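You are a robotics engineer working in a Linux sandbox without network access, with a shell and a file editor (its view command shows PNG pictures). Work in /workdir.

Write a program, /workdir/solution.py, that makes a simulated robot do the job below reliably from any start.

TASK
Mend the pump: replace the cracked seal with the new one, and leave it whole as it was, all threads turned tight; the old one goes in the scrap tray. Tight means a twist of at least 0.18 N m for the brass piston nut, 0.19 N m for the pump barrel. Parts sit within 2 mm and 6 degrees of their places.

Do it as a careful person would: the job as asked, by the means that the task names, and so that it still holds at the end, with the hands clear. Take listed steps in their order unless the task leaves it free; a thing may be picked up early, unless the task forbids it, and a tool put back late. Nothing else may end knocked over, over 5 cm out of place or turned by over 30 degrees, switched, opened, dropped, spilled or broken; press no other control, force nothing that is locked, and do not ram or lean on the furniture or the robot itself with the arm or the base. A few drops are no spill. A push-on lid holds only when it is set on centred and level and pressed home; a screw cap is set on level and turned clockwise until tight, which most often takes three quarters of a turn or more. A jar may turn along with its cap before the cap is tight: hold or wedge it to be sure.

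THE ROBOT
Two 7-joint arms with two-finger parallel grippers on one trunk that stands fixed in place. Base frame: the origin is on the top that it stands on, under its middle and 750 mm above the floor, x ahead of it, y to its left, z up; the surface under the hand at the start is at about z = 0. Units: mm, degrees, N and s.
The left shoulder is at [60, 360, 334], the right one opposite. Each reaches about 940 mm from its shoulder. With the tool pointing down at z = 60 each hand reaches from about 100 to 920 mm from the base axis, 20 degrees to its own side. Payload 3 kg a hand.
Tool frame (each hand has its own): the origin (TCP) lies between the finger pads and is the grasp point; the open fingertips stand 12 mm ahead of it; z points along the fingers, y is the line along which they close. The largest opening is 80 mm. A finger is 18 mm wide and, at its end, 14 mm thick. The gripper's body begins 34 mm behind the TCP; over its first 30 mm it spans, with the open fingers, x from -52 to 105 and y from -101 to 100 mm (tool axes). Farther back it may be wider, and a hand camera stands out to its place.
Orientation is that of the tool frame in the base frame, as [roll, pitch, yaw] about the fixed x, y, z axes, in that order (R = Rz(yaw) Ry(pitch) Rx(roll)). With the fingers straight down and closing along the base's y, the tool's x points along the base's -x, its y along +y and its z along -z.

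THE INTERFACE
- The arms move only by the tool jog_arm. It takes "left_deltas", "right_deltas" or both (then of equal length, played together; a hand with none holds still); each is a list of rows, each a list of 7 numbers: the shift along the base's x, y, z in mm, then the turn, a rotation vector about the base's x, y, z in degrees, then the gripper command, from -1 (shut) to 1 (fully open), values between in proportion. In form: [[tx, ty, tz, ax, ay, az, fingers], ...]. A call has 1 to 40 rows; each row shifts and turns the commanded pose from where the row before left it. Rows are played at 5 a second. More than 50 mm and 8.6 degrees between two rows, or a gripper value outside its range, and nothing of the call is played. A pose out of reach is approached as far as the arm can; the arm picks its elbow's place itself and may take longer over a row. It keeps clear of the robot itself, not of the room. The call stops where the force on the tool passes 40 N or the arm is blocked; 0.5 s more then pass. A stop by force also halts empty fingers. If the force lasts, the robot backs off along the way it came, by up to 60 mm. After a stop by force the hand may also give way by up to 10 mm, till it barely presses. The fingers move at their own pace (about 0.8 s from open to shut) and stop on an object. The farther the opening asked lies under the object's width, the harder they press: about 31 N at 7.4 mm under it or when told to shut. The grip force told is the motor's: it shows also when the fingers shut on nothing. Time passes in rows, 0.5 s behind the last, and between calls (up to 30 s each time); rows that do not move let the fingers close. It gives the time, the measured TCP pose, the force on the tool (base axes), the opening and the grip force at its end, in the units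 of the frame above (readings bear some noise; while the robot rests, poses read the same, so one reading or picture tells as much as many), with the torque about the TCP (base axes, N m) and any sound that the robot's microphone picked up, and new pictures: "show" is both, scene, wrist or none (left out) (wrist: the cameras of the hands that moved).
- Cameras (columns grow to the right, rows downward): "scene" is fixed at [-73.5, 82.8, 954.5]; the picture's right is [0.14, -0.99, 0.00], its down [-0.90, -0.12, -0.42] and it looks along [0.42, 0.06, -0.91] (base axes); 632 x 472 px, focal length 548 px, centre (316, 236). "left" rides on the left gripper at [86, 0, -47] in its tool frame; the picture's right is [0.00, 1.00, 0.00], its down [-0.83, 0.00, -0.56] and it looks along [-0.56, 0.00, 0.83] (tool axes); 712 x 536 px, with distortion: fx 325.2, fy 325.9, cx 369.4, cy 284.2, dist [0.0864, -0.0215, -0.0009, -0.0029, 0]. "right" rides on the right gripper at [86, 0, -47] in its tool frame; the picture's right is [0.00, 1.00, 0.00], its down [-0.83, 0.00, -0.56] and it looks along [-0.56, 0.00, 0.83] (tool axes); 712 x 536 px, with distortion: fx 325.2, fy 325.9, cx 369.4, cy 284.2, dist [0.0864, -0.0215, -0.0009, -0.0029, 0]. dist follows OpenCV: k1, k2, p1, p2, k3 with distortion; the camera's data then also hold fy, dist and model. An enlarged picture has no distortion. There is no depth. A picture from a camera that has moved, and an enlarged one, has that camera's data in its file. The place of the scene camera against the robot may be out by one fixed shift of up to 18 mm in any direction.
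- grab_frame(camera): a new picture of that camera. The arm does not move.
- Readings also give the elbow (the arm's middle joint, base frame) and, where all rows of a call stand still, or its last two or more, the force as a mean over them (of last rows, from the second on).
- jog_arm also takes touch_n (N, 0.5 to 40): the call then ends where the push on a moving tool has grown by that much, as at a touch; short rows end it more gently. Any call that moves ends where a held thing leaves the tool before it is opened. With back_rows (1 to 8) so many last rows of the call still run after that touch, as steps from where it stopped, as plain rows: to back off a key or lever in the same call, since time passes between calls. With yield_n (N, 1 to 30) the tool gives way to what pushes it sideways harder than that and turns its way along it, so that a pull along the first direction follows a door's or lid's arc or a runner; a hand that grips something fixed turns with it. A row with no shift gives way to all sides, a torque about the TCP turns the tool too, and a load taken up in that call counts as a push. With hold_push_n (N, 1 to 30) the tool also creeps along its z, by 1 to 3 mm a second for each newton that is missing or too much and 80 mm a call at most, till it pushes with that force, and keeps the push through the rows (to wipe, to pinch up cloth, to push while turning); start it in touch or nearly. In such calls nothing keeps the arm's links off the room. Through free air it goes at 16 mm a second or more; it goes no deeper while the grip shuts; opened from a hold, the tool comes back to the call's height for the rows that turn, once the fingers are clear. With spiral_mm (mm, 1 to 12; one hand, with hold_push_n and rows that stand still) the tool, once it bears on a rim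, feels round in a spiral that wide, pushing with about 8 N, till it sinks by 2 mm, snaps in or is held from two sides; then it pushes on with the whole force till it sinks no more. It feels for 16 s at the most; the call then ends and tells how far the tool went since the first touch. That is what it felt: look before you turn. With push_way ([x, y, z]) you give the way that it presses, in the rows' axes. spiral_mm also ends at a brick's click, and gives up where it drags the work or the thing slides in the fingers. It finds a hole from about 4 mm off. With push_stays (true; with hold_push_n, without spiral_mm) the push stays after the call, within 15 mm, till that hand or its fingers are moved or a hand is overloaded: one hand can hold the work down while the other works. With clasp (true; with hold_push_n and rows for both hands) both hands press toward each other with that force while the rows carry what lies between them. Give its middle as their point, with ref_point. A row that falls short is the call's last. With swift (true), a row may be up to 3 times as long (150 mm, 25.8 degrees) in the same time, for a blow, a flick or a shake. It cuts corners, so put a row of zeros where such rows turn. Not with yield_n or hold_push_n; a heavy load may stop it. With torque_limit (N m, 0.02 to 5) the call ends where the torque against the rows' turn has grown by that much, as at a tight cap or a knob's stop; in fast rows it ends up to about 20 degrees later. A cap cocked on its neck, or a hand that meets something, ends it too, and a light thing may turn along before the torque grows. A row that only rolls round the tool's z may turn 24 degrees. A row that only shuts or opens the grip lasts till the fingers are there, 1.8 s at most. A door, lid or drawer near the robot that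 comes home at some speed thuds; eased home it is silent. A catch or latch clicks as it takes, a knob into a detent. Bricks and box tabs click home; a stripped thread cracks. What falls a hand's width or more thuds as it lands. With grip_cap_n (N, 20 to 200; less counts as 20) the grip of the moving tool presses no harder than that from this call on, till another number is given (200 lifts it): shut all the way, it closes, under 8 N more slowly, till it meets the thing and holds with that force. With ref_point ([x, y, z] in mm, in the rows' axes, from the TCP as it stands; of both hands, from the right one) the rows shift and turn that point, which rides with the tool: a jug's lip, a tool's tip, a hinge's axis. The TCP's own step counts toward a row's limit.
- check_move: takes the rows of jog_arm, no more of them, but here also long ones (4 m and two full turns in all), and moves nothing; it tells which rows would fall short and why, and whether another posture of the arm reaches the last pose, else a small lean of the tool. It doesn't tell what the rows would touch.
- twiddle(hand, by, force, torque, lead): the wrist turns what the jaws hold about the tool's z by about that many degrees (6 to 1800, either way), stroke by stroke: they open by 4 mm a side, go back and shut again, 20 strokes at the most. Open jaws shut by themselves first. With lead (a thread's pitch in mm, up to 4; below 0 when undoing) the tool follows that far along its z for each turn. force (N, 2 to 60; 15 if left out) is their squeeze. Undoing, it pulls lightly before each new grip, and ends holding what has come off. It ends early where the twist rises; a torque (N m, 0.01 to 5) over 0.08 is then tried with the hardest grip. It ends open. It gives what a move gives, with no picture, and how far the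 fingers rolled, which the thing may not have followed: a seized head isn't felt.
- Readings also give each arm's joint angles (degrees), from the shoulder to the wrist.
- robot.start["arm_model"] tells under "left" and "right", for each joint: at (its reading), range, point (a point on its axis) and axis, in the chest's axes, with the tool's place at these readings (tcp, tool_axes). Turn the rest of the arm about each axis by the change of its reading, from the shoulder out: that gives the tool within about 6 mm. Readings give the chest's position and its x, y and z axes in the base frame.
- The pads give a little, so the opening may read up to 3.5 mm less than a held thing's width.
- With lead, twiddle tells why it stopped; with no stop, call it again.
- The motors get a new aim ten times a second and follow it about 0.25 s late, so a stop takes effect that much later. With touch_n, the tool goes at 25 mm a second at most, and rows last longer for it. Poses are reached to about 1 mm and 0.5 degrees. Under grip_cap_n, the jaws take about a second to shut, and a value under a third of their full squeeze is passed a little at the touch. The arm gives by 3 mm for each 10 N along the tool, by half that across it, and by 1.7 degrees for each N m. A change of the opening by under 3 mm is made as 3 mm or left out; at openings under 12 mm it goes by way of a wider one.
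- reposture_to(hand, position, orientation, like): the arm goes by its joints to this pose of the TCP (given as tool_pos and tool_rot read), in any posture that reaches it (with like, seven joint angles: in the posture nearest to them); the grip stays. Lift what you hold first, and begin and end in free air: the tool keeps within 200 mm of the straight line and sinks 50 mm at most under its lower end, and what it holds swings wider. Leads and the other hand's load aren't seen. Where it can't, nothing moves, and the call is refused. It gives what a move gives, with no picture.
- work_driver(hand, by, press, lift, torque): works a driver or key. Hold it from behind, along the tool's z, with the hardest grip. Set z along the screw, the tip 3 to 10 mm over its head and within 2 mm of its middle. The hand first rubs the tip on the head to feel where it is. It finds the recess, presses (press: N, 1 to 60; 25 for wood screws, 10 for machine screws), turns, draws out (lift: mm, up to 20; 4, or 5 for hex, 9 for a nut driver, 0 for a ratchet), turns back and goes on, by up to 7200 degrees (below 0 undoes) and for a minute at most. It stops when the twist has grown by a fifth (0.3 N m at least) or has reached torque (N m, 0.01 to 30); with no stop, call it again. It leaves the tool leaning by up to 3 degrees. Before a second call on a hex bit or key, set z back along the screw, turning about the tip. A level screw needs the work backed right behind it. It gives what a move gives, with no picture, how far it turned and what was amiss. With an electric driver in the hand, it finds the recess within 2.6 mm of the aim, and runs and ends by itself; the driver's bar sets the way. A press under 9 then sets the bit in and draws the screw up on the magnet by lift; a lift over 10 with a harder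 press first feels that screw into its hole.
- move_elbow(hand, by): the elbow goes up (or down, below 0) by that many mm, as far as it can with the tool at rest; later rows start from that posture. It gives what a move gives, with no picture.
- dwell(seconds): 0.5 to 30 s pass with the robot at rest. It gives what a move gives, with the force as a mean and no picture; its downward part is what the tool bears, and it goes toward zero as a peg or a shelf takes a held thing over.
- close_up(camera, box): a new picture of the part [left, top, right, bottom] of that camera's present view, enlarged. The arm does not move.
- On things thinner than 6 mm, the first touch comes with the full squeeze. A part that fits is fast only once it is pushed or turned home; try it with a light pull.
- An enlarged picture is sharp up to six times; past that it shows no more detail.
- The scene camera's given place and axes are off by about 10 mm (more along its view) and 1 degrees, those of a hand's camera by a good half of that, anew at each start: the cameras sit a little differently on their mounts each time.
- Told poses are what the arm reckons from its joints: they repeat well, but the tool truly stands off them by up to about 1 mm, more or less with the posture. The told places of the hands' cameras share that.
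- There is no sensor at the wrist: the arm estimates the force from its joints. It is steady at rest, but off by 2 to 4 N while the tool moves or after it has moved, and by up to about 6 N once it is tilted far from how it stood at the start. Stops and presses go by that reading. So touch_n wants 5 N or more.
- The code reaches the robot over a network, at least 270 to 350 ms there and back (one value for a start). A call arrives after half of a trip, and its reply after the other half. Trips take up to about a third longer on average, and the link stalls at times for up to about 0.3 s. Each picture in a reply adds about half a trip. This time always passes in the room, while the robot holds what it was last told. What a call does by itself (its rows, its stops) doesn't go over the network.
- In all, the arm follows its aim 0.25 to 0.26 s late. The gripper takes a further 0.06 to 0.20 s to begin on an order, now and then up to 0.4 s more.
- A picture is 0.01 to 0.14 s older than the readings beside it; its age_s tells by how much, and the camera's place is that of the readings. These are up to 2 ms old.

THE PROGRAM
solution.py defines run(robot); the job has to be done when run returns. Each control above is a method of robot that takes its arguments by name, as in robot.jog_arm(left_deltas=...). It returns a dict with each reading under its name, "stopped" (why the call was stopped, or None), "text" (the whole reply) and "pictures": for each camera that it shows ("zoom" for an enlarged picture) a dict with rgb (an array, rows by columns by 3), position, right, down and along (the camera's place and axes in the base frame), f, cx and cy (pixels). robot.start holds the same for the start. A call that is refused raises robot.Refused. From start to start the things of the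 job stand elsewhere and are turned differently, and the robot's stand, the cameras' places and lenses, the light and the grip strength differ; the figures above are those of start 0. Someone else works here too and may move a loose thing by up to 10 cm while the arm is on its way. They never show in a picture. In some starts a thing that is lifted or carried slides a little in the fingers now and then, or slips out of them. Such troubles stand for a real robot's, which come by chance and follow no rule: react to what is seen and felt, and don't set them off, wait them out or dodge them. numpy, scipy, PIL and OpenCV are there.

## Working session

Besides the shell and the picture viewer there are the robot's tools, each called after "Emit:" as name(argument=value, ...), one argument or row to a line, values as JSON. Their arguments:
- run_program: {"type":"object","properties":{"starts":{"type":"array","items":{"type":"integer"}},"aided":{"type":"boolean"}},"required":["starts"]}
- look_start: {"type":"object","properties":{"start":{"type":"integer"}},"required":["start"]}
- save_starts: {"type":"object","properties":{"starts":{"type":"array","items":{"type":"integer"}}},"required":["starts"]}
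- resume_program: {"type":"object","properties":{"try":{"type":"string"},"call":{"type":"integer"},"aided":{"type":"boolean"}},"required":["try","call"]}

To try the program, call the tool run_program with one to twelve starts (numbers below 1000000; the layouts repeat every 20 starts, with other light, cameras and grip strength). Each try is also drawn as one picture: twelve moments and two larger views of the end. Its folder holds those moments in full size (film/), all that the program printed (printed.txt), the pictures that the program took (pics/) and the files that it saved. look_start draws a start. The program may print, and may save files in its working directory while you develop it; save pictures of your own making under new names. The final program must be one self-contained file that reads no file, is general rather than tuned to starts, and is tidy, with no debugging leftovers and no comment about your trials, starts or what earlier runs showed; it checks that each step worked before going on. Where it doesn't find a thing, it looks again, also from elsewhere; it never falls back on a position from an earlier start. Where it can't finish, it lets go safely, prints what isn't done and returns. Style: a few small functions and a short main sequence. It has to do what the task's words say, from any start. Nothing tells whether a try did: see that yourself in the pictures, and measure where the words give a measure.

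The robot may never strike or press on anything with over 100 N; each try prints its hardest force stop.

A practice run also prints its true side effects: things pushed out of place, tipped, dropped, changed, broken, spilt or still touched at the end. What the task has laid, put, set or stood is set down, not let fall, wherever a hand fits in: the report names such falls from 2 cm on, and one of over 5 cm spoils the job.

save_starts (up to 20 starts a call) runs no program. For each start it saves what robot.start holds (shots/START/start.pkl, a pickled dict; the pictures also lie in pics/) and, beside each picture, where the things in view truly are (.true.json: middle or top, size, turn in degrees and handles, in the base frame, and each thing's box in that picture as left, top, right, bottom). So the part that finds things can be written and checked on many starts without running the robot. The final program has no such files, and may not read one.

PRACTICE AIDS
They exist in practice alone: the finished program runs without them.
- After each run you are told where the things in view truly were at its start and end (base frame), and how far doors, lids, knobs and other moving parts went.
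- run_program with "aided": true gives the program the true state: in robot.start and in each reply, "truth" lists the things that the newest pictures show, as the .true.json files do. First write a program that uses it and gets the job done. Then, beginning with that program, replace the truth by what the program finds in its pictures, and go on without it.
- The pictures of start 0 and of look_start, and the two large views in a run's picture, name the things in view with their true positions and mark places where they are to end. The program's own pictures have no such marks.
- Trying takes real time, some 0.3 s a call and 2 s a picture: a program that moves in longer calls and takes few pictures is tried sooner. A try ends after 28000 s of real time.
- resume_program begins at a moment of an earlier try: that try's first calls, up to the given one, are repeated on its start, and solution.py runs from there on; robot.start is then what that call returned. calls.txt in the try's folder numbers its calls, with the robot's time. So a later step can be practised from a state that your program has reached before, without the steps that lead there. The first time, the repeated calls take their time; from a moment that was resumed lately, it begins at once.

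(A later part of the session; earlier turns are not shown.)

```bash
cd /workdir; grep -v "check:" runs/014_start1/log.txt | cut -c1-210 | grep -v stroke | head -150
```

```text
   0.0 #0  ==== STEP 0 survey ()
   0.0 #0  calibrate (left)
  11.0 #6     fit barrel guess [357.1 109.6  30. ] Seen([354.4 116.8  30. ] axis [0.0, 0.0, 1.0] q0.95) err [-0.6  6.8  0. ] tilt 0 yaw -90.0
  23.8 #12     fit barrel guess [354.4 116.8  30. ] Seen([360.4 111.1  33.4] axis [0.0, 0.0, 1.0] q0.93) err [5.4 1.1 3.4] tilt 0 yaw -90.0
  23.8 #12     fit barrel guess [354.4 116.8  30. ] Seen([359.6 110.7  33.1] axis [0.0, 0.0, 1.0] q0.92) err [4.6 0.7 3.1] tilt 0 yaw -90.0
  23.8 #12     fit barrel guess [354.4 116.8  30. ] Seen([349.9 110.4  33. ] axis [0.0, 0.0, 1.0] q0.90) err [-5.1  0.4  3. ] tilt 0 yaw -90.0
  23.8 #12     fit barrel guess [354.8 110.6  30. ] Seen([354.8 110.6  30. ] axis [0.0, 0.0, 1.0] q0.97) err [-0.2  0.6 -0. ] tilt 0 yaw -90.0
  23.8 #12     fit barrel guess [354.8 110.6  30. ] Seen([354.4 110.4  29.9] axis [0.0, 0.0, 1.0] q0.96) err [-0.6  0.4 -0.1] tilt 0 yaw -90.0
  23.8 #12     fit barrel guess [354.8 110.6  30. ] Seen([355.  110.7  29.8] axis [0.0, 0.0, 1.0] q0.91) err [-0.   0.7 -0.2] tilt 0 yaw -90.0
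  30.9 #14  calibrate (right)
  38.0 #19     fit barrel guess [361.2 118.7  30. ] Seen([359.3 109.5  30. ] axis [0.0, 0.0, 1.0] q0.99) err [ 4.3 -0.5  0. ] tilt 0 yaw -90.0
  51.3 #25     fit barrel guess [359.3 109.5  30. ] Seen([359.3 115.4  34.2] axis [0.0, 0.0, 1.0] q1.00) err [4.3 5.4 4.2] tilt 0 yaw -90.0
  51.3 #25     fit barrel guess [359.3 109.5  30. ] Seen([359.1 115.1  33.2] axis [0.0, 0.0, 1.0] q0.93) err [4.1 5.1 3.2] tilt 0 yaw -90.0
  51.3 #25     fit barrel guess [359.3 109.5  30. ] Seen([350.7 105.4  33.3] axis [0.0, 0.0, 1.0] q0.93) err [-4.3 -4.6  3.3] tilt 0 yaw -90.0
  51.3 #25     fit barrel guess [354.9 110.3  30. ] Seen([355.2 110.3  30.8] axis [0.0, 0.0, 1.0] q0.99) err [0.2 0.3 0.8] tilt 0 yaw -90.0
  51.3 #25     fit barrel guess [354.9 110.3  30. ] Seen([354.9 110.2  29.8] axis [0.0, 0.0, 1.0] q0.92) err [-0.1  0.2 -0.2] tilt 0 yaw -90.0
  51.3 #25     fit barrel guess [354.9 110.3  30. ] Seen([355.  110.3  29.8] axis [0.0, 0.0, 1.0] q0.93) err [-0.   0.3 -0.2] tilt 0 yaw -90.0
  57.6 #28  look_for_tray () -> True | at Pose([ 289.3 -200.5  399.7] 90 -0) w 80.0 0.0 q [ 68 -59 -24 152 -20  84 -33]
  57.6 #30    fit new seal guess [355.7  90.    2. ] Seen([364.7 101.4   2. ] axis [0.0, 0.0, 1.0] q0.27) err [107.7  73.4   2. ] tilt 0 yaw -112.0
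  57.6 #31    fit new seal guess [257.   26.2   2. ] Seen([256.3  26.5   2. ] axis [0.0, 0.0, 1.0] q0.98) err [-0.7 -1.5  2. ] tilt 0 yaw -112.0
  57.6 #31  fix [(array([-0.5,  1.5,  5.3,  0.3, -0.1, -0.1]), array([354.7, 110.6,  30. ])), (array([ 3.5,  2.5,  5.9, -0. , -0.1, -0.1]), array([354.9, 110.3,  30. ]))] main right
  57.6 #31  PRINT Done: find the pump, the tray and the new seal
  57.6 #31  ==== STEP 1 take_off (barrel)
  57.6 #31  locate (barrel)
  64.6 #34     fit barrel guess [354.9 110.3  30. ] Seen([354.9 110.4  30.4] axis [0.0, 0.0, 1.0] q0.98) err [-0.1  0.4  0.4] tilt 0 yaw -90.0
  64.6 #34  unscrew (barrel)
  64.6 #34   take_stand (barrel)
  79.4 #58   take_stand  -> ([354.9 110.3 117. ] -17.09 242.91) | at Pose([354.  110.7 116.9] 87 0) w 65.1 0.1 q [ 84  23 -25 126  17  35 -40]
 127.2 #73   lift (Hold(barrel [ 0.   0.  84.7] 0.0))
 134.7 #75  free_spot (Hold(barrel [ 0.   0.  84.7] 0.0) (right))
 134.7 #76   stance (Hold(barrel [ 0.   0.  84.7] 0.0) [246. 207.   0.]) -> Pose([246.  207.   84.7] 257 0) | at Pose([354.9 110.  215.9] 243 0) w 51.0 27.3 q [  52   10    6  125   -1   46 -184]
 134.7 #76  free_spot  -> [246. 207.   0.] | at Pose([354.9 110.  215.9] 243 0) w 51.0 27.3 q [  52   10    6  125   -1   46 -184]
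 134.7 #76  set_down ([246. 207.   0.])
 134.7 #76   carry ([246. 207.   0.])
 134.7 #77    stance (Hold(barrel [ 0.   0.  84.7] 0.0) [246. 207.   0.]) -> Pose([246.  207.   84.7] 257 0) | at Pose([354.9 110.  215.9] 243 0) w 51.0 27.3 q [  52   10    6  125   -1   46 -184]
 137.7 #79       fit barrel guess [245.6 207.  128.1] Seen([246.4 206.6 127.2] axis [-0.01, 0.01, 1.0] q0.97) err [-0.1 -0.   0.2] tilt 1 yaw 146.0
 137.7 #79    check_hold () -> None | at Pose([245.4 207.4 212.8] 257 -0) w 51.0 27.0 q [  62   17   10  115   -4   49 -182]
 137.7 #79   lower ([246. 207.   0.] 6.00)
 142.3 #81       >> stopped in row 5 (right hand): the force on the tool changed by as much as was asked; the commanded pose now lies on the row's line, as far along as the tool got
 142.3 #81   lower  -> -0.47 | at Pose([246.5 207.4  85.1] 257 0) w 51.0 27.2 q [  64   30    8  117   -7   33 -180]
 142.3 #81   let_go ([246. 207.   0.])
 146.0 #83  PRINT Done: take off the barrel
 146.0 #83  ==== STEP 2 take_off (nut)
 146.0 #83  locate (nut)
 148.5 #86     fit nut guess [354.9 110.3  90. ] Seen([355.6 111.5  91.2] axis [0.0, 0.0, 1.0] q0.71) err [0.6 1.5 1.2] tilt 0 yaw -90.0
 148.5 #86  unscrew (nut)
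 148.5 #86   take_stand (nut)
 163.2 #110   take_stand  -> ([354.9 110.3 115. ] -17.09 242.91) | at Pose([354.3 111.  114.8] 243 0) w 38.0 0.1 q [  54   21    4  127   -3   32 -183]
 272.5 #143   lift (Hold(nut [ 0.   0.  21.6] 0.0))
 276.6 #145  free_spot (Hold(nut [ 0.   0.  21.6] 0.0) (right))
 276.6 #146   stance (Hold(nut [ 0.   0.  21.6] 0.0) [192.  84.   0.]) -> Pose([192.   84.   21.6] 219 0) | at Pose([356.5 113.  153.3] 244 1) w 24.4 26.9 q [  44   17   14  126   -6   37 -182]
 276.6 #146  free_spot  -> [192.  84.   0.] | at Pose([356.5 113.  153.3] 244 1) w 24.4 26.9 q [  44   17   14  126   -6   37 -182]
 276.6 #146  set_down ([192.  84.   0.])
 276.6 #146   carry ([192.  84.   0.])
 276.6 #147    stance (Hold(nut [ 0.   0.  21.6] 0.0) [192.  84.   0.]) -> Pose([192.   84.   21.6] 219 0) | at Pose([356.5 113.  153.3] 244 1) w 24.4 26.9 q [  44   17   14  126   -6   37 -182]
 279.8 #149       fit nut guess [192.2  83.9 128.7] Seen([192.3  83.6 129.6] axis [0.08, 0.07, 0.99] q0.86) err [ 0.4  0.5 -0.5] tilt 6 yaw -141.0
 279.8 #149    check_hold () -> None | at Pose([192.1  83.8 150.3] 219 0) w 23.7 27.0 q [  53    4   20  145   -3   31 -143]
 279.8 #149   lower ([192.  84.   0.] 6.00)
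 284.3 #151       >> stopped in row 5 (right hand): the force on the tool changed by as much as was asked; the commanded pose now lies on the row's line, as far along as the tool got
 284.3 #151   lower  -> 0.21 | at Pose([191.1  83.   20.8] 219 7) w 23.7 27.3 q [  68   26    1  143  -36    7 -115]
 284.3 #151   let_go ([192.  84.   0.])
 288.1 #153  PRINT Done: take off the nut
 288.1 #153  ==== STEP 3 scrap (cracked seal)
 288.1 #153  take (cracked seal [382.1 -97.7   4. ])
 288.1 #153   locate (cracked seal)
 291.2 #156      fit cracked seal guess [354.9 110.3  87. ] Seen([355.6 110.6  87.3] axis [0.0, 0.0, 1.0] q0.81) err [0.6 0.6 0.3] tilt 0 yaw -90.0
 291.2 #157   stance (Hold(cracked seal [ 0.   0.  14.5] 0.0) [354.9 110.3  87.3]) -> Pose([354.9 110.3 101.8] 217 0) | at Pose([355.5 110.1 169.8] 217 -0) w 37.8 0.1 q [  44   15   14  126   -5   40 -155]
 291.2 #158   stance (Hold(cracked seal [ 0.   0.  14.5] 0.0) [382.1 -97.7   4. ]) -> Pose([382.1 -97.7  18.5] 211 0) | at Pose([355.5 110.1 169.8] 217 -0) w 37.8 0.1 q [  44   15   14  126   -5   40 -155]
 291.2 #158   reach_round (Hold(cracked seal [ 0.   0.  14.5] 0.0))
 291.2 #159    stance (Hold(cracked seal [ 0.   0.  14.5] 0.0) [354.9 110.3  87.3]) -> Pose([354.9 110.3 101.8] 217 0) | at Pose([355.5 110.1 169.8] 217 -0) w 37.8 0.1 q [  44   15   14  126   -5   40 -155]
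 296.5 #162      fit cracked seal guess [355.6 110.6  87.3] Seen([355.2 110.2  87. ] axis [0.0, 0.0, 1.0] q0.83) err [0.2 0.2 0. ] tilt 0 yaw -90.0
 300.7 #163   reach_round  -> Pose([354.9 110.3 101.5] 217 0) | at Pose([354.2 111.  101.9] 217 -0) w 57.8 0.1 q [  45   23   12  126   -9   32 -152]
 300.7 #163   lift (Hold(cracked seal [ 0.   0.  14.5] 0.0))
 304.9 #165  carry ([382.1 -97.7   4. ])
 304.9 #166   stance (Hold(cracked seal [ 0.   0.  14.5] 0.0) [382.1 -97.7   4. ]) -> Pose([382.1 -97.7  18.5] 211 0) | at Pose([355.4 110.1 123. ] 217 0) w 43.9 27.0 q [  44   20   13  126   -9   34 -153]
 307.6 #168      fit cracked seal guess [381.5 -98.  135.9] Seen([381.  -97.6 135.8] axis [-0.0, 0.0, 1.0] q0.78) err [-0.   0.4 -0.2] tilt 0 yaw -95.0
 307.6 #168   check_hold () -> None | at Pose([381.5 -98.1 150.4] 211 0) w 43.9 26.8 q [  30   -3   10  154    1   29 -173]
 307.6 #169  look_for_tray () -> True | at Pose([381.5 -98.1 150.4] 211 0) w 43.9 26.8 q [  30   -3   10  154    1   29 -173]
 307.6 #169  set_down ([ 378.4 -102.4    4. ])
 307.6 #169   carry ([ 378.4 -102.4    4. ])
 307.6 #170    stance (Hold(cracked seal [-0.2 -0.  14.6] 0.0) [ 378.4 -102.4    4. ]) -> Pose([ 378.6 -102.3   18.6] 211 0) | at Pose([381.5 -98.1 150.4] 211 0) w 43.9 26.8 q [  30   -3   10  154    1   29 -17
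 311.1 #172       fit cracked seal guess [ 378.1 -102.1  135.5] Seen([ 378.3 -102.1  135.7] axis [-0.0, 0.01, 1.0] q0.79) err [ 0.3 -0.  -0.3] tilt 1 yaw -96.0
 311.1 #172    check_hold () -> None | at Pose([ 378.3 -101.9  150.1] 211 -0) w 43.9 27.4 q [  30   -3   10  154    0   29 -172]
 311.1 #172   lower ([ 378.4 -102.4    4. ] 10.00)
 315.3 #174       >> stopped in row 3 (right hand): the force on the tool changed by as much as was asked; the commanded pose now lies on the row's line, as far along as the tool got
 315.3 #174   lower  -> 6.13 | at Pose([ 379.4 -102.    24.5] 211 -0) w 43.3 25.3 q [  35   21    3  151   -6    8 -168]
 315.3 #174   let_go ([ 378.4 -102.4    4. ])
 319.1 #176  locate (cracked seal)
 321.5 #179     fit cracked seal guess [ 378.4 -102.4    4. ] Seen([ 380.  -101.6    5.6] axis [0.0, 0.0, 1.0] q0.91) err [1.  0.4 1.6] tilt 0 yaw -93.0
 321.5 #180  look_for_tray () -> True | at Pose([ 378.3 -102.7  170.5] 211 0) w 58.4 0.0 q [  31   -7    9  154    1   32 -173]
 321.5 #180  PRINT Done: lay the cracked seal in the tray
 321.5 #180  ==== STEP 4 mount (new seal)
 321.5 #180  take (new seal [354.9 110.3  87. ])
 321.5 #180   locate (new seal)
 325.7 #183      fit new seal guess [256.3  26.5   2. ] Seen([258.3  27.9   1.3] axis [0.0, 0.0, 1.0] q0.99) err [ 1.3 -0.1  1.3] tilt 0 yaw -112.0
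 325.7 #184   stance (Hold(new seal [ 0.   0.  14.5] 0.0) [258.3  27.9   1.3]) -> Pose([258.3  27.9  15.8] 183 0) | at Pose([256.   27.  169.7] 209 -0) w 58.4 0.0 q [  41   -3   22  150    2   33 -148]
 325.7 #185   stance (Hold(new seal [ 0.   0.  14.5] 0.0) [354.9 110.3  87. ]) -> Pose([354.9 110.3 101.5] 204 0) | at Pose([256.   27.  169.7] 209 -0) w 58.4 0.0 q [  41   -3   22  150    2   33 -148]
 325.7 #185   reach_round (Hold(new seal [ 0.   0.  14.5] 0.0))
 325.7 #186    stance (Hold(new seal [ 0.   0.  14.5] 0.0) [258.3  27.9   1.3]) -> Pose([258.3  27.9  15.8] 183 0) | at Pose([256.   27.  169.7] 209 -0) w 58.4 0.0 q [  41   -3   22  150    2   33 -148]
 331.7 #189      fit new seal guess [258.3  27.9   1.3] Seen([257.7  27.9   0.3] axis [0.0, 0.0, 1.0] q0.97) err [ 0.7 -0.1  0.3] tilt 0 yaw -112.0
 336.8 #191   reach_round  -> Pose([257.7  27.9  14.8] 183 0) | at Pose([257.8  27.9  14.7] 183 -0) w 58.4 0.0 q [  50   25    9  146  -21   10 -104]
 336.8 #191   lift (Hold(new seal [ 0.   0.  14.5] 0.0))
 340.7 #193  carry ([354.9 110.3  87. ])
 340.7 #194   stance (Hold(new seal [ 0.   0.  14.5] 0.0) [354.9 110.3  87. ]) -> Pose([354.9 110.3 101.5] 178 0) | at Pose([257.3  28.   26.8] 183 -0) w 44.1 27.1 q [  48   23   11  147  -20   12 -105]
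 343.3 #196      fit new seal guess [354.8 110.3 135.6] Seen([354.5 110.3 134.7] axis [-0.01, -0.01, 1.0] q0.89) err [ 0.5  0.3 -0.3] tilt 0 yaw -121.0
 343.3 #196   check_hold () -> None | at Pose([354.7 110.2 150.1] 178 0) w 43.9 26.5 q [  40   17   18  126   -9   37 -114]
 343.3 #196  lower ([354.9 110.3  87. ] 103)
 350.4 #200      >> stopped in row 8 (right hand): the force on the tool changed by as much as was asked; the commanded pose now lies on the row's line, as far along as the tool got
 350.4 #200  lower  -> -0.74 | at Pose([354.9 110.5 101.7] 178 0) w 43.9 26.0 q [  41   24   16  126  -12   32 -112]
 350.4 #200  let_go ([354.9 110.3  87. ])
 354.1 #202  locate (new seal)
 356.2 #205     fit new seal guess [354.9 110.3  87. ] Seen([355.6 110.9  87.7] axis [0.0, 0.0, 1.0] q0.88) err [ 0.6 -0.1  0.7] tilt 0 yaw -121.0
 356.2 #205  PRINT Done: put on the new seal
 356.2 #205  ==== STEP 5 mount (nut)
 356.2 #205  take (nut [354.9 110.3  90. ])
 356.2 #205   locate (nut)
 359.7 #208      fit nut guess [192.  84.   0.] Seen([193.6  83.5   3.2] axis [0.0, 0.0, 1.0] q0.91) err [ 1.6 -0.5  3.2] tilt 0 yaw -141.0
 359.7 #209   stance (Hold(nut [ 0.  0. 25.] 0.0) [193.6  83.5   3.2]) -> Pose([193.6  83.5  28.2] 206 0) | at Pose([191.5  84.1 170. ] 181 0) w 58.0 0.0 q [  45    2   28  144   -2   34 -106]
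 359.7 #210   stance (Hold(nut [ 0.  0. 25.] 0.0) [354.9 110.3  90. ]) -> Pose([354.9 110.3 115. ] 178 0) | at Pose([191.5  84.1 170. ] 181 0) w 58.0 0.0 q [  45    2   28  144   -2   34 -106]
 359.7 #210   reach_round (Hold(nut [ 0.  0. 25.] 0.0))
 359.7 #211    stance (Hold(nut [ 0.  0. 25.] 0.0) [193.6  83.5   3.2]) -> Pose([193.6  83.5  28.2] 206 0) | at Pose([191.5  84.1 170. ] 181 0) w 58.0 0.0 q [  45    2   28  144   -2   34 -106]
 365.6 #214      fit nut guess [193.6  83.5   3.2] Seen([193.1  84.1   0.7] axis [0.0, 0.0, 1.0] q0.91) err [1.1 0.1 0.7] tilt 0 yaw -141.0
 369.8 #215   reach_round  -> Pose([193.1  84.1  25.7] 206 0) | at Pose([193.1  84.2  25.6] 206 -0) w 37.8 0.1 q [  53   26   16  141  -25   16 -115]
 369.8 #215   lift (Hold(nut [ 0.  0. 25.] 0.0))
 373.1 #217  carry ([354.9 110.3  96. ])
 373.1 #218   stance (Hold(nut [ 0.  0. 25.] 0.0) [354.9 110.3  96. ]) -> Pose([354.9 110.3 121. ] 204 0) | at Pose([193.6  83.6  37. ] 206 -0) w 24.6 27.8 q [  52   24   17  142  -24   17 -116]
 375.9 #220      fit nut guess [354.6 111.1 125.4] Seen([355.3 111.3 125. ] axis [-0.03, -0.01, 1.0] q0.84) err [ 0.9  1.2 -0.1] tilt 0 yaw -143.0
 375.9 #220   check_hold () -> None | at Pose([354.6 111.1 150.4] 204 0) w 24.6 27.3 q [  37   18   21  126  -10   38 -139]
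 375.9 #220  lower ([354.9 110.3  96. ] 103)
 380.0 #222      >> stopped in row 5 (right hand): the force on the tool changed by as much as was asked; the commanded pose now lies on the row's line, as far along as the tool got
 380.0 #222  lower  -> 0.36 | at Pose([355.2 110.2 121.8] 204 0) w 24.4 26.9 q [  38   21   20  126  -13   34 -137]
 380.0 #222  let_go ([354.9 110.3  96. ])
 383.7 #224  locate (nut)
 385.8 #227     fit nut guess [354.9 110.3  96. ] Seen([355.9 110.5  96.6] axis [0.0, 0.0, 1.0] q0.87) err [0.9 0.5 0.6] tilt 0 yaw -147.0
 385.8 #227  PRINT Done: put on the nut
 385.8 #227  ==== STEP 6 fasten (nut)
 385.8 #227  screw_on (nut)
 385.8 #227   take_stand (nut)
 400.2 #251   take_stand  -> ([354.9 110.3 115. ] -17.09 242.91) | at Pose([356.1 110.2 115.8] 204 -0) w 38.2 0.0 q [  37   22   21  126  -13   34 -137]
 407.9 #255      fit nut guess [354.9 110.3  93. ] Seen([354.9 110.3  94.8] axis [0.0, 0.0, 1.0] q0.68) err [-0.1  0.3 -0.2] tilt 0 yaw -48.0
 407.9 #255   gap (nut) -> 4.80 | at Pose([354.8 109.9 113.9] -18 0) w 33.4 0.0 q [ 76  22 -18 126  13  33  67]
 418.3 #259      fit nut guess [354.9 110.3  93. ] Seen([354.9 110.3  94. ] axis [0.0, 0.0, 1.0] q0.69) err [-0.1  0.3 -1. ] tilt 0 yaw 52.0
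 418.3 #259   gap (nut) -> 4.01 | at Pose([354.9 109.9 113.5] -17 0) w 33.0 0.0 q [ 77  22 -19 126  13  34  66]
 428.6 #263      fit nut guess [354.9 110.3  93. ] Seen([354.9 110.3  93.3] axis [0.0, 0.0, 1.0] q0.64) err [-0.1  0.3 -0.7] tilt 0 yaw 152.0
 428.6 #263   gap (nut) -> 3.33 | at Pose([353.9 110.4 114. ] -17 0) w 32.8 0.1 q [ 78  22 -19 126  13  33  66]
 439.6 #267      fit nut guess [354.9 110.3  93. ] Seen([354.9 110.3  92.6] axis [0.0, 0.0, 1.0] q0.63) err [-0.1  0.3 -0.4] tilt 0 yaw -108.0
 439.6 #267   gap (nut) -> 2.61 | at Pose([353.5 110.6 113.4] -17 0) w 32.5 0.1 q [ 76  22 -18 126  12  33  67]
 450.4 #271      fit nut guess [354.9 110.3  93. ] Seen([354.9 110.3  91.8] axis [0.0, 0.0, 1.0] q0.57) err [-0.1  0.3 -0.2] tilt 0 yaw -17.0
 450.4 #271  PRINT Once more: the nut is not on its thread
 450.4 #271  recover ()
```

```bash
cd /workdir; head -24 runs/014_start3/log.txt | cut -c1-200; echo; grep -n -B6 -A3 "PRINT Once more: stopped" runs/014_start14/log.txt | cut -c1-260 | head -50
```

```text
   0.0 #0  ==== STEP 0 survey ()
   0.0 #0  calibrate (left)
  11.7 #6     fit barrel guess [364.3  98.1  30. ] Seen([362.3 105.8  30. ] axis [0.0, 0.0, 1.0] q0.97) err [ 7.3 -4.2  0. ] tilt 0 yaw -90.0
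  23.7 #12     fit barrel guess [362.3 105.8  30. ] Seen([353.4 104.   29.7] axis [0.0, 0.0, 1.0] q0.98) err [-1.6 -6.  -0.3] tilt 0 yaw -90.0
  23.7 #12     fit barrel guess [362.3 105.8  30. ] Seen([353.2 104.2  29.3] axis [0.0, 0.0, 1.0] q0.98) err [-1.8 -5.8 -0.7] tilt 0 yaw -90.0
  23.7 #12     fit barrel guess [362.3 105.8  30. ] Seen([357.9 114.7  29.4] axis [0.0, 0.0, 1.0] q0.97) err [ 2.9  4.7 -0.6] tilt 0 yaw -90.0
  23.7 #12     fit barrel guess [355.5 109.5  30. ] Seen([355.6 109.5  30.2] axis [0.0, 0.0, 1.0] q0.98) err [ 0.6 -0.5  0.2] tilt 0 yaw -90.0
  23.7 #12     fit barrel guess [355.5 109.5  30. ] Seen([355.4 109.6  29.8] axis [0.0, 0.0, 1.0] q0.98) err [ 0.4 -0.4 -0.2] tilt 0 yaw -90.0
  23.7 #12     fit barrel guess [355.5 109.5  30. ] Seen([355.6 109.4  29.9] axis [0.0, 0.0, 1.0] q0.98) err [ 0.6 -0.6 -0.1] tilt 0 yaw -90.0
  30.5 #14  calibrate (right)
  37.6 #19     fit barrel guess [351.8 128.2  30. ] Seen([351.6 119.7  30. ] axis [0.0, 0.0, 1.0] q0.97) err [-3.4  9.7  0. ] tilt 0 yaw -90.0
  50.0 #25     fit barrel guess [351.6 119.7  30. ] Seen([369.  112.5  13.6] axis [0.0, 0.0, 1.0] q0.40) err [ 14.    2.5 -16.4] tilt 0 yaw -90.0
  50.0 #25     fit barrel guess [351.6 119.7  30. ] Seen([354.8 103.3  35. ] axis [0.0, 0.0, 1.0] q0.97) err [-0.2 -6.7  5. ] tilt 0 yaw -90.0
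  50.0 #25     fit barrel guess [351.6 119.7  30. ] Seen([355.5 116.1  34.8] axis [0.0, 0.0, 1.0] q0.97) err [0.5 6.1 4.8] tilt 0 yaw -90.0
  50.0 #25  PRINT Once more: the barrel was not seen well
  50.0 #25  recover ()
  53.5 #27  calibrate (left)
  62.0 #32     fit barrel guess [358.1 100.6  30. ] Seen([356.1 108.1  30. ] axis [0.0, 0.0, 1.0] q0.98) err [ 1.1 -1.9  0. ] tilt 0 yaw -90.0
  74.0 #38     fit barrel guess [356.1 108.1  30. ] Seen([353.5 103.9  29.7] axis [0.0, 0.0, 1.0] q0.96) err [-1.5 -6.1 -0.3] tilt 0 yaw -90.0
  74.0 #38     fit barrel guess [356.1 108.1  30. ] Seen([353.4 104.2  29.6] axis [0.0, 0.0, 1.0] q0.98) err [-1.6 -5.8 -0.4] tilt 0 yaw -90.0
  74.0 #38     fit barrel guess [356.1 108.1  30. ] Seen([357.6 114.5  29.3] axis [0.0, 0.0, 1.0] q0.98) err [ 2.6  4.5 -0.7] tilt 0 yaw -90.0
  74.0 #38     fit barrel guess [355.4 109.3  30. ] Seen([355.5 109.4  30.1] axis [0.0, 0.0, 1.0] q0.96) err [ 0.5 -0.6  0.1] tilt 0 yaw -90.0
  74.0 #38     fit barrel guess [355.4 109.3  30. ] Seen([355.4 109.4  30. ] axis [0.0, 0.0, 1.0] q0.98) err [ 0.4 -0.6  0. ] tilt 0 yaw -90.0
  74.0 #38     fit barrel guess [355.4 109.3  30. ] Seen([355.5 109.3  29.8] axis [0.0, 0.0, 1.0] q0.98) err [ 0.5 -0.7 -0.2] tilt 0 yaw -90.0

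27-  85.7 #59   take_stand  -> ([155.  -41.7 117. ] -261.72 -1.72) | at Pose([155.4 -42.9 117.5] -93 -0) w 65.0 0.1 q [ 86   3  -9 154   2  23 -17]
28-  93.1 #61   stroke (barrel [155.  -41.7 117. ] -261.72 -1.72) -> None | at Pose([154.8 -40.8 118.4] -2 -0) w 50.5 36.4 q [ 87   3 -10 154   1  23  74]
29- 103.0 #64   stroke (barrel [155.  -41.7 117. ] -261.72 -1.72) -> None | at Pose([154.3 -40.7 120.4] -2 0) w 50.8 36.1 q [ 87   2 -10 154   1  24  74]
30- 113.4 #67   stroke (barrel [155.  -41.7 117. ] -261.72 -1.72) -> None | at Pose([152.8 -40.7 121.4] -1 0) w 50.8 35.7 q [ 85   2  -8 154   1  24  75]
31- 123.3 #70   stroke (barrel [155.  -41.7 117. ] -261.72 -1.72) -> None | at Pose([151.5 -40.5 121. ] -2 0) w 50.5 35.9 q [ 83   2  -6 154   1  24  74]
32- 132.8 #73       >> stops so far: 1, the hardest at 45 N | stopped in row 24 (left hand): the force on the tool passed its limit at 45 N (the readings are from after the stop); the commanded pose is now the measured one
33: 132.8 #73  PRINT Once more: stopped in row 24 (left hand): the force on the tool passed its limit at 45 N (the readings are from after the stop); the commanded pose is now the measured one
34- 132.8 #73  recover ()
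35- 134.6 #74      >> stops so far: 1, the hardest at 45 N
36- 138.1 #75      >> stops so far: 1, the hardest at 45 N
--
106- 263.2 #163       >> stops so far: 1, the hardest at 45 N
107- 270.5 #164       >> stops so far: 1, the hardest at 45 N
108- 270.5 #164   stroke (nut [155.  -41.7 115. ] -261.72 -1.72) -> None | at Pose([155.7 -40.9 117.9] -1 0) w 23.4 36.1 q [ 44   3  31 154  -4  23  78]
109- 271.5 #165      >> stops so far: 1, the hardest at 45 N
110- 273.3 #166       >> stops so far: 1, the hardest at 45 N
111- 279.4 #167       >> stops so far: 2, the hardest at 45 N | stopped in row 24 (left hand): the force on the tool passed its limit at 45 N (the readings are from after the stop); the commanded pose is now the measured one
112: 279.4 #167  PRINT Once more: stopped in row 24 (left hand): the force on the tool passed its limit at 45 N (the readings are from after the stop); the commanded pose is now the measured one
113- 279.4 #167  recover ()
114- 280.9 #168      >> stops so far: 2, the hardest at 45 N
115- 283.7 #169      >> stops so far: 2, the hardest at 45 N
--
169- 409.8 #230       >> stops so far: 2, the hardest at 45 N
170- 416.7 #231       >> stops so far: 2, the hardest at 45 N
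171- 416.7 #231   stroke (nut [155.  -41.7 115. ] -261.72 -1.72) -> None | at Pose([155.  -41.2 118.6] -2 -0) w 23.4 36.0 q [ 44   3  32 154  -5  23  78]
172- 417.8 #232      >> stops so far: 2, the hardest at 45 N
173- 419.5 #233       >> stops so far: 2, the hardest at 45 N
174- 425.3 #234       >> stops so far: 3, the hardest at 45 N | stopped in row 22 (left hand): the force on the tool passed its limit at 42 N (the readings are from after the stop); the commanded pose is now the measured one
175: 425.3 #234  PRINT Once more: stopped in row 22 (left hand): the force on the tool passed its limit at 42 N (the readings are from after the stop); the commanded pose is now the measured one
176- 425.3 #234  recover ()
177- 426.8 #235      >> stops so far: 3, the hardest at 45 N
178- 429.6 #236      >> stops so far: 3, the hardest at 45 N
```

```bash
cd /workdir; grep -v "check:\|stroke\|stops so far: ., the hardest at 45 N$" runs/014_start2/log.txt | cut -c1-200 | sed -n 20,125p; grep "check:" runs/014_start2/log.txt | tail -24 | cut -c1-170
```

```text
  56.2 #31    fit new seal guess [173.6  93.5   2. ] Seen([175.6  92.5   2. ] axis [0.0, 0.0, 1.0] q0.98) err [ 0.6 -4.5  2. ] tilt 0 yaw -91.0
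  56.2 #31  fix [(array([-0.2, -1.8,  3.7, -0. , -0.1, -0.1]), array([105.7,  10. ,  30. ])), (array([ 2.4, -5.5,  2.3,  0.1,  0.1,  0.1]), array([105.1,  10.2,  30. ]))] main right
  56.2 #31  PRINT Done: find the pump, the tray and the new seal
  56.2 #31  ==== STEP 1 take_off (barrel)
  56.2 #31  locate (barrel)
  62.8 #34     fit barrel guess [105.1  10.2  30. ] Seen([105.2  10.4  29.5] axis [0.0, 0.0, 1.0] q0.96) err [ 0.2  0.4 -0.5] tilt 0 yaw -90.0
  62.8 #34  unscrew (barrel)
  62.8 #34   take_stand (barrel)
  77.2 #58   take_stand  -> ([105.1  10.2 117. ] 112.05 255.05) | at Pose([105.3   9.4 116.5] 112 -0) w 65.1 0.1 q [101  -2 -18 161  -2  21 -27]
 136.9 #82   lift (Hold(barrel [ 0.   0.  85.6] 0.0))
 144.4 #84  free_spot (Hold(barrel [ 0.   0.  85.6] 0.0) (right))
 144.4 #105   stance (Hold(barrel [ 0.   0.  85.6] 0.0) [102. 219.   0.]) -> None | at Pose([104.4   7.3 215.8] 255 -0) w 50.4 34.0 q [  67  -21   17  159   10   42 -179]
 144.4 #126   stance (Hold(barrel [ 0.   0.  85.6] 0.0) [ 21. 210.   0.]) -> None | at Pose([104.4   7.3 215.8] 255 -0) w 50.4 34.0 q [  67  -21   17  159   10   42 -179]
 144.4 #147   stance (Hold(barrel [ 0.   0.  85.6] 0.0) [141. 234.   0.]) -> None | at Pose([104.4   7.3 215.8] 255 -0) w 50.4 34.0 q [  67  -21   17  159   10   42 -179]
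 144.4 #168   stance (Hold(barrel [ 0.   0.  85.6] 0.0) [-21. 210.   0.]) -> None | at Pose([104.4   7.3 215.8] 255 -0) w 50.4 34.0 q [  67  -21   17  159   10   42 -179]
 144.4 #189   stance (Hold(barrel [ 0.   0.  85.6] 0.0) [ 63. 210.   0.]) -> None | at Pose([104.4   7.3 215.8] 255 -0) w 50.4 34.0 q [  67  -21   17  159   10   42 -179]
 144.4 #210   stance (Hold(barrel [ 0.   0.  85.6] 0.0) [174. 258.   0.]) -> None | at Pose([104.4   7.3 215.8] 255 -0) w 50.4 34.0 q [  67  -21   17  159   10   42 -179]
 144.4 #212   stance (Hold(barrel [ 0.   0.  85.6] 0.0) [177. 216.   0.]) -> Pose([177.  216.   85.6] 264 0) | at Pose([104.4   7.3 215.8] 255 -0) w 50.4 34.0 q [  67  -21   17  159   10   42 -179]
 144.4 #212  free_spot  -> [177. 216.   0.] | at Pose([104.4   7.3 215.8] 255 -0) w 50.4 34.0 q [  67  -21   17  159   10   42 -179]
 144.4 #212  set_down ([177. 216.   0.])
 144.4 #212   carry ([177. 216.   0.])
 144.4 #214    stance (Hold(barrel [ 0.   0.  85.6] 0.0) [177. 216.   0.]) -> Pose([177.  216.   85.6] 264 0) | at Pose([104.4   7.3 215.8] 255 -0) w 50.4 34.0 q [  67  -21   17  159   10   42 -179]
 191.3 #216       fit barrel guess [177.2 217.4 128. ] Seen([177.2 218.6 126.9] axis [0.01, 0.01, 1.0] q0.71) err [ 0.9  2.  -0.1] tilt 3 yaw -15.0
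 191.3 #216    check_hold () -> None | at Pose([177.2 217.  213.6] 264 0) w 50.4 34.1 q [  62   16   17  118   -6   48 -181]
 191.3 #216   lower ([177. 216.   0.] 6.00)
 197.9 #220       >> stopped in row 5 (right hand): the force on the tool changed by as much as was asked; the commanded pose now lies on the row's line, as far along as the tool got
 197.9 #220   lower  -> -0.03 | at Pose([176.2 215.2  86.7] 264 -0) w 50.4 33.6 q [  65   29   13  119  -12   33 -177]
 197.9 #220   let_go ([177. 216.   0.])
 201.7 #222  PRINT Done: take off the barrel
 201.7 #222  ==== STEP 2 take_off (nut)
 201.7 #222  locate (nut)
 204.4 #225     fit nut guess [105.1  10.2  90. ] Seen([105.2  11.3  90.5] axis [0.0, 0.0, 1.0] q0.70) err [0.2 1.3 0.5] tilt 0 yaw -90.0
 204.4 #225  unscrew (nut)
 204.4 #225   take_stand (nut)
 218.7 #249   take_stand  -> ([105.1  10.2 115. ] 112.05 255.05) | at Pose([105.3  10.2 114.7] 255 0) w 38.4 0.0 q [  61   -2   23  161    1   20 -173]
 350.3 #300   lift (Hold(nut [ 0.   0.  22.5] 0.0))
 354.4 #302  free_spot (Hold(nut [ 0.   0.  22.5] 0.0) (right))
 354.4 #303   stance (Hold(nut [ 0.   0.  22.5] 0.0) [210. -27.   0.]) -> Pose([210.  -27.   22.5] 17 0) | at Pose([103.8   5.4 152.3] 255 -1) w 23.5 34.4 q [  58  -11   28  161   11   29 -180]
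 354.4 #303  free_spot  -> [210. -27.   0.] | at Pose([103.8   5.4 152.3] 255 -1) w 23.5 34.4 q [  58  -11   28  161   11   29 -180]
 354.4 #303  set_down ([210. -27.   0.])
 354.4 #303   carry ([210. -27.   0.])
 354.4 #304    stance (Hold(nut [ 0.   0.  22.5] 0.0) [210. -27.   0.]) -> Pose([210.  -27.   22.5] 17 0) | at Pose([103.8   5.4 152.3] 255 -1) w 23.5 34.4 q [  58  -11   28  161   11   29 -180]
 363.0 #306       fit nut guess [209.1 -25.8 126.6] Seen([205.  -27.6 130.9] axis [0.11, 0.03, 0.99] q0.45) err [-2.6 -1.1  3.8] tilt 16 yaw 160.0
 363.0 #306  PRINT Once more: the nut is not held as it was
 363.0 #306  recover ()
 365.0 #307  free_spot (Hold(nut [ 0.   0.  22.5] 0.0) (right))
 365.0 #308   stance (Hold(nut [ 0.   0.  22.5] 0.0) [210. -27.   0.]) -> Pose([210.  -27.   22.5] 17 0) | at Pose([209.1 -26.3 150. ] 17 -0) w 23.5 33.8 q [ 13 -17  59 161  29  31  29]
 365.0 #308  free_spot  -> [210. -27.   0.] | at Pose([209.1 -26.3 150. ] 17 -0) w 23.5 33.8 q [ 13 -17  59 161  29  31  29]
 365.0 #308  set_down ([210. -27.   0.])
 365.0 #308   carry ([210. -27.   0.])
 365.0 #309    stance (Hold(nut [ 0.   0.  22.5] 0.0) [210. -27.   0.]) -> Pose([210.  -27.   22.5] 17 0) | at Pose([209.1 -26.3 150. ] 17 -0) w 23.5 33.8 q [ 13 -17  59 161  29  31  29]
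 367.3 #311       fit nut guess [210.1 -26.9 128.3] Seen([205.4 -28.6 132.3] axis [0.11, 0.07, 0.99] q0.47) err [-2.1 -0.7  3.2] tilt 16 yaw 160.0
 367.3 #311  PRINT Once more: the nut is not held as it was
 367.3 #311  recover ()
 369.2 #312  free_spot (Hold(nut [ 0.   0.  22.5] 0.0) (right))
 369.2 #313   stance (Hold(nut [ 0.   0.  22.5] 0.0) [210. -27.   0.]) -> Pose([210.  -27.   22.5] 17 0) | at Pose([210.1 -27.  150.4] 17 0) w 23.5 33.5 q [ 13 -17  58 161  29  31  28]
 369.2 #313  free_spot  -> [210. -27.   0.] | at Pose([210.1 -27.  150.4] 17 0) w 23.5 33.5 q [ 13 -17  58 161  29  31  28]
 369.2 #313  set_down ([210. -27.   0.])
 369.2 #313   carry ([210. -27.   0.])
 369.2 #314    stance (Hold(nut [ 0.   0.  22.5] 0.0) [210. -27.   0.]) -> Pose([210.  -27.   22.5] 17 0) | at Pose([210.1 -27.  150.4] 17 0) w 23.5 33.5 q [ 13 -17  58 161  29  31  28]
 371.6 #316       fit nut guess [209.8 -27.  127.4] Seen([205.2 -28.5 131.5] axis [0.12, 0.04, 0.99] q0.47) err [-2.3 -1.   3.4] tilt 16 yaw 160.0
 371.6 #316  PRINT Once more: the nut is not held as it was
 371.6 #316  recover ()
 373.5 #317  free_spot (Hold(nut [ 0.   0.  22.5] 0.0) (right))
 373.5 #318   stance (Hold(nut [ 0.   0.  22.5] 0.0) [210. -27.   0.]) -> Pose([210.  -27.   22.5] 17 0) | at Pose([209.8 -26.9 149.7] 17 -0) w 23.5 34.4 q [ 13 -17  59 161  28  31  29]
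 373.5 #318  free_spot  -> [210. -27.   0.] | at Pose([209.8 -26.9 149.7] 17 -0) w 23.5 34.4 q [ 13 -17  59 161  28  31  29]
 373.5 #318  set_down ([210. -27.   0.])
 373.5 #318   carry ([210. -27.   0.])
 373.5 #319    stance (Hold(nut [ 0.   0.  22.5] 0.0) [210. -27.   0.]) -> Pose([210.  -27.   22.5] 17 0) | at Pose([209.8 -26.9 149.7] 17 -0) w 23.5 34.4 q [ 13 -17  59 161  28  31  29]
 375.8 #321       fit nut guess [210.1 -27.3 127.8] Seen([205.9 -28.5 128.8] axis [0.27, 0.08, 0.96] q0.77) err [-0.6 -0.5 -0.7] tilt 16 yaw 160.0
 375.8 #321    check_hold () -> None | at Pose([210.2 -27.3 150.3] 17 0) w 23.5 34.1 q [ 13 -17  58 161  29  31  28]
 375.8 #321   lower ([210. -27.   0.] 6.00)
 383.2 #325       >> stopped in row 5 (right hand): the force on the tool changed by as much as was asked; the commanded pose now lies on the row's line, as far along as the tool got
 383.2 #325   lower  -> -0.35 | at Pose([208.  -27.1  21.5] 17 -16) w 23.5 34.0 q [-72 -26 150 163   8 -13  56]
 383.2 #325   let_go ([210. -27.   0.])
 387.1 #327  PRINT Done: take off the nut
 387.1 #327  ==== STEP 3 scrap (cracked seal)
 387.1 #327  take (cracked seal [  63.8 -182.8    4. ])
 387.1 #327   locate (cracked seal)
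 390.6 #330      fit cracked seal guess [105.1  10.2  87. ] Seen([104.8   9.4  86.9] axis [0.0, 0.0, 1.0] q0.86) err [-0.2  0.4 -0.1] tilt 0 yaw -90.0
 390.6 #331   stance (Hold(cracked seal [ 0.   0.  14.5] 0.0) [105.1  10.2  86.9]) -> Pose([105.1  10.2 101.4] 21 0) | at Pose([104.7   9.8 170.5] 21 0) w 38.4 0.1 q [ 40 -17  47 160  23  34  46]
 390.6 #343   stance (Hold(cracked seal [ 0.   0.  14.5] 0.0) [  63.8 -182.8    4. ]) -> None | at Pose([104.7   9.8 170.5] 21 0) w 38.4 0.1 q [ 40 -17  47 160  23  34  46]
 403.4 #349   stance (Hold(cracked seal [ 0.   0.  14.5] 0.0) [105.7  10.   86.9]) -> Pose([105.7  10.  101.4] -112 0) | at Pose([289.3 200.  400.7] -90 1) w 80.0 0.1 q [ 64 -57 -21 152 -18  84 -36]
 403.4 #350   stance (Hold(cracked seal [ 0.   0.  14.5] 0.0) [  63.8 -182.8    4. ]) -> Pose([  63.8 -182.8   18.5] -93 0) | at Pose([289.3 200.  400.7] -90 1) w 80.0 0.1 q [ 64 -57 -21 152 -18  84 -
 403.4 #350   reach_round (Hold(cracked seal [ 0.   0.  14.5] 0.0))
 403.4 #354    stance (Hold(cracked seal [ 0.   0.  14.5] 0.0) [105.7  10.   86.9]) -> Pose([105.7  10.  101.4] -112 0) | at Pose([289.3 200.  400.7] -90 1) w 80.0 0.1 q [ 64 -57 -21 152 -18  84 -36]
 411.4 #357      fit cracked seal guess [104.8   9.4  86.9] Seen([105.2   9.5  86.9] axis [0.0, 0.0, 1.0] q0.74) err [ 0.2  0.5 -0.1] tilt 0 yaw -90.0
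 417.4 #360   reach_round  -> Pose([105.7  10.  101.4] -112 0) | at Pose([104.8   9.9 102.1] -111 -0) w 58.0 0.1 q [ 92  -2  -9 165  -1  17 -28]
 417.4 #360   lift (Hold(cracked seal [ 0.   0.  14.5] 0.0))
 421.3 #362  carry ([  63.8 -182.8    4. ])
 421.3 #377   stance (Hold(cracked seal [ 0.   0.  14.5] 0.0) [  63.8 -182.8    4. ]) -> None | at Pose([104.8  10.5 124.4] -111 0) w 43.9 33.5 q [ 91  -7  -9 165  -2  22 -27]
 421.3 #377  PRINT Once more: the cracked seal's place is out of reach
 421.3 #377  recover ()
 429.1 #378  take (cracked seal [  63.8 -182.8    4. ])
 429.1 #378  carry ([  63.8 -182.8    4. ])
 429.1 #393   stance (Hold(cracked seal [ 0.   0.  14.5] 0.0) [  63.8 -182.8    4. ]) -> None | at Pose([104.6   9.8 149.9] -111 -0) w 43.9 33.5 q [ 90 -12  -8 165  -4  27 -26]
 429.1 #393  PRINT Once more: the cracked seal's place is out of reach
 429.1 #393  recover ()
 435.3 #394  take (cracked seal [  63.8 -182.8    4. ])
 435.3 #394  carry ([  63.8 -182.8    4. ])
 435.3 #409   stance (Hold(cracked seal [ 0.   0.  14.5] 0.0) [  63.8 -182.8    4. ]) -> None | at Pose([104.5   9.9 149.7] -111 -0) w 43.9 33.5 q [ 90 -12  -8 165  -4  27 -26]
 435.3 #409  PRINT Once more: the cracked seal's place is out of reach
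 435.3 #409  recover ()
 441.6 #410  take (cracked seal [  63.8 -182.8    4. ])
 441.6 #410  carry ([  63.8 -182.8    4. ])
 441.6 #425   stance (Hold(cracked seal [ 0.   0.  14.5] 0.0) [  63.8 -182.8    4. ]) -> None | at Pose([104.5   9.8 149.7] -111 0) w 43.9 34.4 q [ 90 -12  -8 164  -3  28 -26]
 447.8 #433       check: left hand would fall short: row 2, 3 (row 2: the arm would meet the robot's body; short by 166.0 mm and 5.0 de
 447.8 #434       check: left hand would fall short: row 2, 3, 4 (row 2: the arm would meet the robot's body; short by 77.0 mm and 23.0
 447.8 #435       check: left hand would fall short: row 2, 3, 4 (row 2: the arm would meet the robot's body; short by 76.0 mm and 27.0
 447.8 #436       check: left hand would fall short: row 2, 3 (row 2: the arm would meet the robot's body; short by 172.0 mm and 39.0 d
 447.8 #437       check: left hand would fall short: row 2, 3, 4 (row 2: the arm would meet the robot's body; short by 20.0 mm and 9.0 
 447.8 #438       check: left hand would fall short: row 3, 4, 5 (row 3: the arm would meet the robot's body; short by 53.0 mm and 29.0
 447.8 #439       check: left hand would fall short: row 3, 4, 5 (row 3: the arm would meet the robot's body; short by 52.0 mm and 33.0
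 447.8 #440       check: left hand would fall short: row 3, 4, 5, 6 (row 3: the arm would meet the robot's body; short by 20.0 mm and 1
 447.8 #441       check: left hand would fall short: row 2, 3, 4, 5 (row 2: the arm would meet the robot's body; short by 36.0 mm and 1
 454.1 #443       check: left hand would fall short: row 2, 3 (row 2: the arm would meet the robot's body; short by 168.0 mm and 16.0 d
 454.1 #444       check: left hand would fall short: row 2, 3, 4 (row 2: the arm would meet the robot's body; short by 26.0 mm and 11.0
 454.1 #445       check: left hand would fall short: row 2, 3 (row 2: the arm would meet the robot's body; short by 171.0 mm and 28.0 d
 454.1 #446       check: left hand would fall short: row 3, 4, 5 (row 3: the arm would meet the robot's body; short by 55.0 mm and 28.0
 454.1 #447       check: left hand would fall short: row 3, 4, 5, 6 (row 3: the arm would meet the robot's body; short by 23.0 mm and 1
 454.1 #448       check: left hand would fall short: row 3, 4, 5, 6 (row 3: the arm would meet the robot's body; short by 23.0 mm and 1
 454.1 #449       check: left hand would fall short: row 2, 3 (row 2: the arm would meet the robot's body; short by 165.0 mm and 4.0 de
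 454.1 #450       check: left hand would fall short: row 2, 3, 4 (row 2: the arm would meet the robot's body; short by 25.0 mm and 7.0 
 454.1 #451       check: left hand would fall short: row 2, 3, 4 (row 2: the arm would meet the robot's body; short by 75.0 mm and 27.0
 454.1 #452       check: left hand would fall short: row 2, 3 (row 2: the arm would meet the robot's body; short by 173.0 mm and 39.0 d
 454.1 #453       check: left hand would fall short: row 2, 3, 4 (row 2: the arm would meet the robot's body; short by 26.0 mm and 12.0
 454.1 #454       check: left hand would fall short: row 3, 4, 5 (row 3: the arm would meet the robot's body; short by 59.0 mm and 34.0
 454.1 #455       check: left hand would fall short: row 3, 4, 5 (row 3: the arm would meet the robot's body; short by 57.0 mm and 36.0
 454.1 #456       check: left hand would fall short: row 3, 4, 5, 6 (row 3: the arm would meet the robot's body; short by 21.0 mm and 1
 454.1 #457       check: left hand would fall short: row 3, 4, 5 (row 3: the arm would meet the robot's body; short by 55.0 mm and 27.0
```

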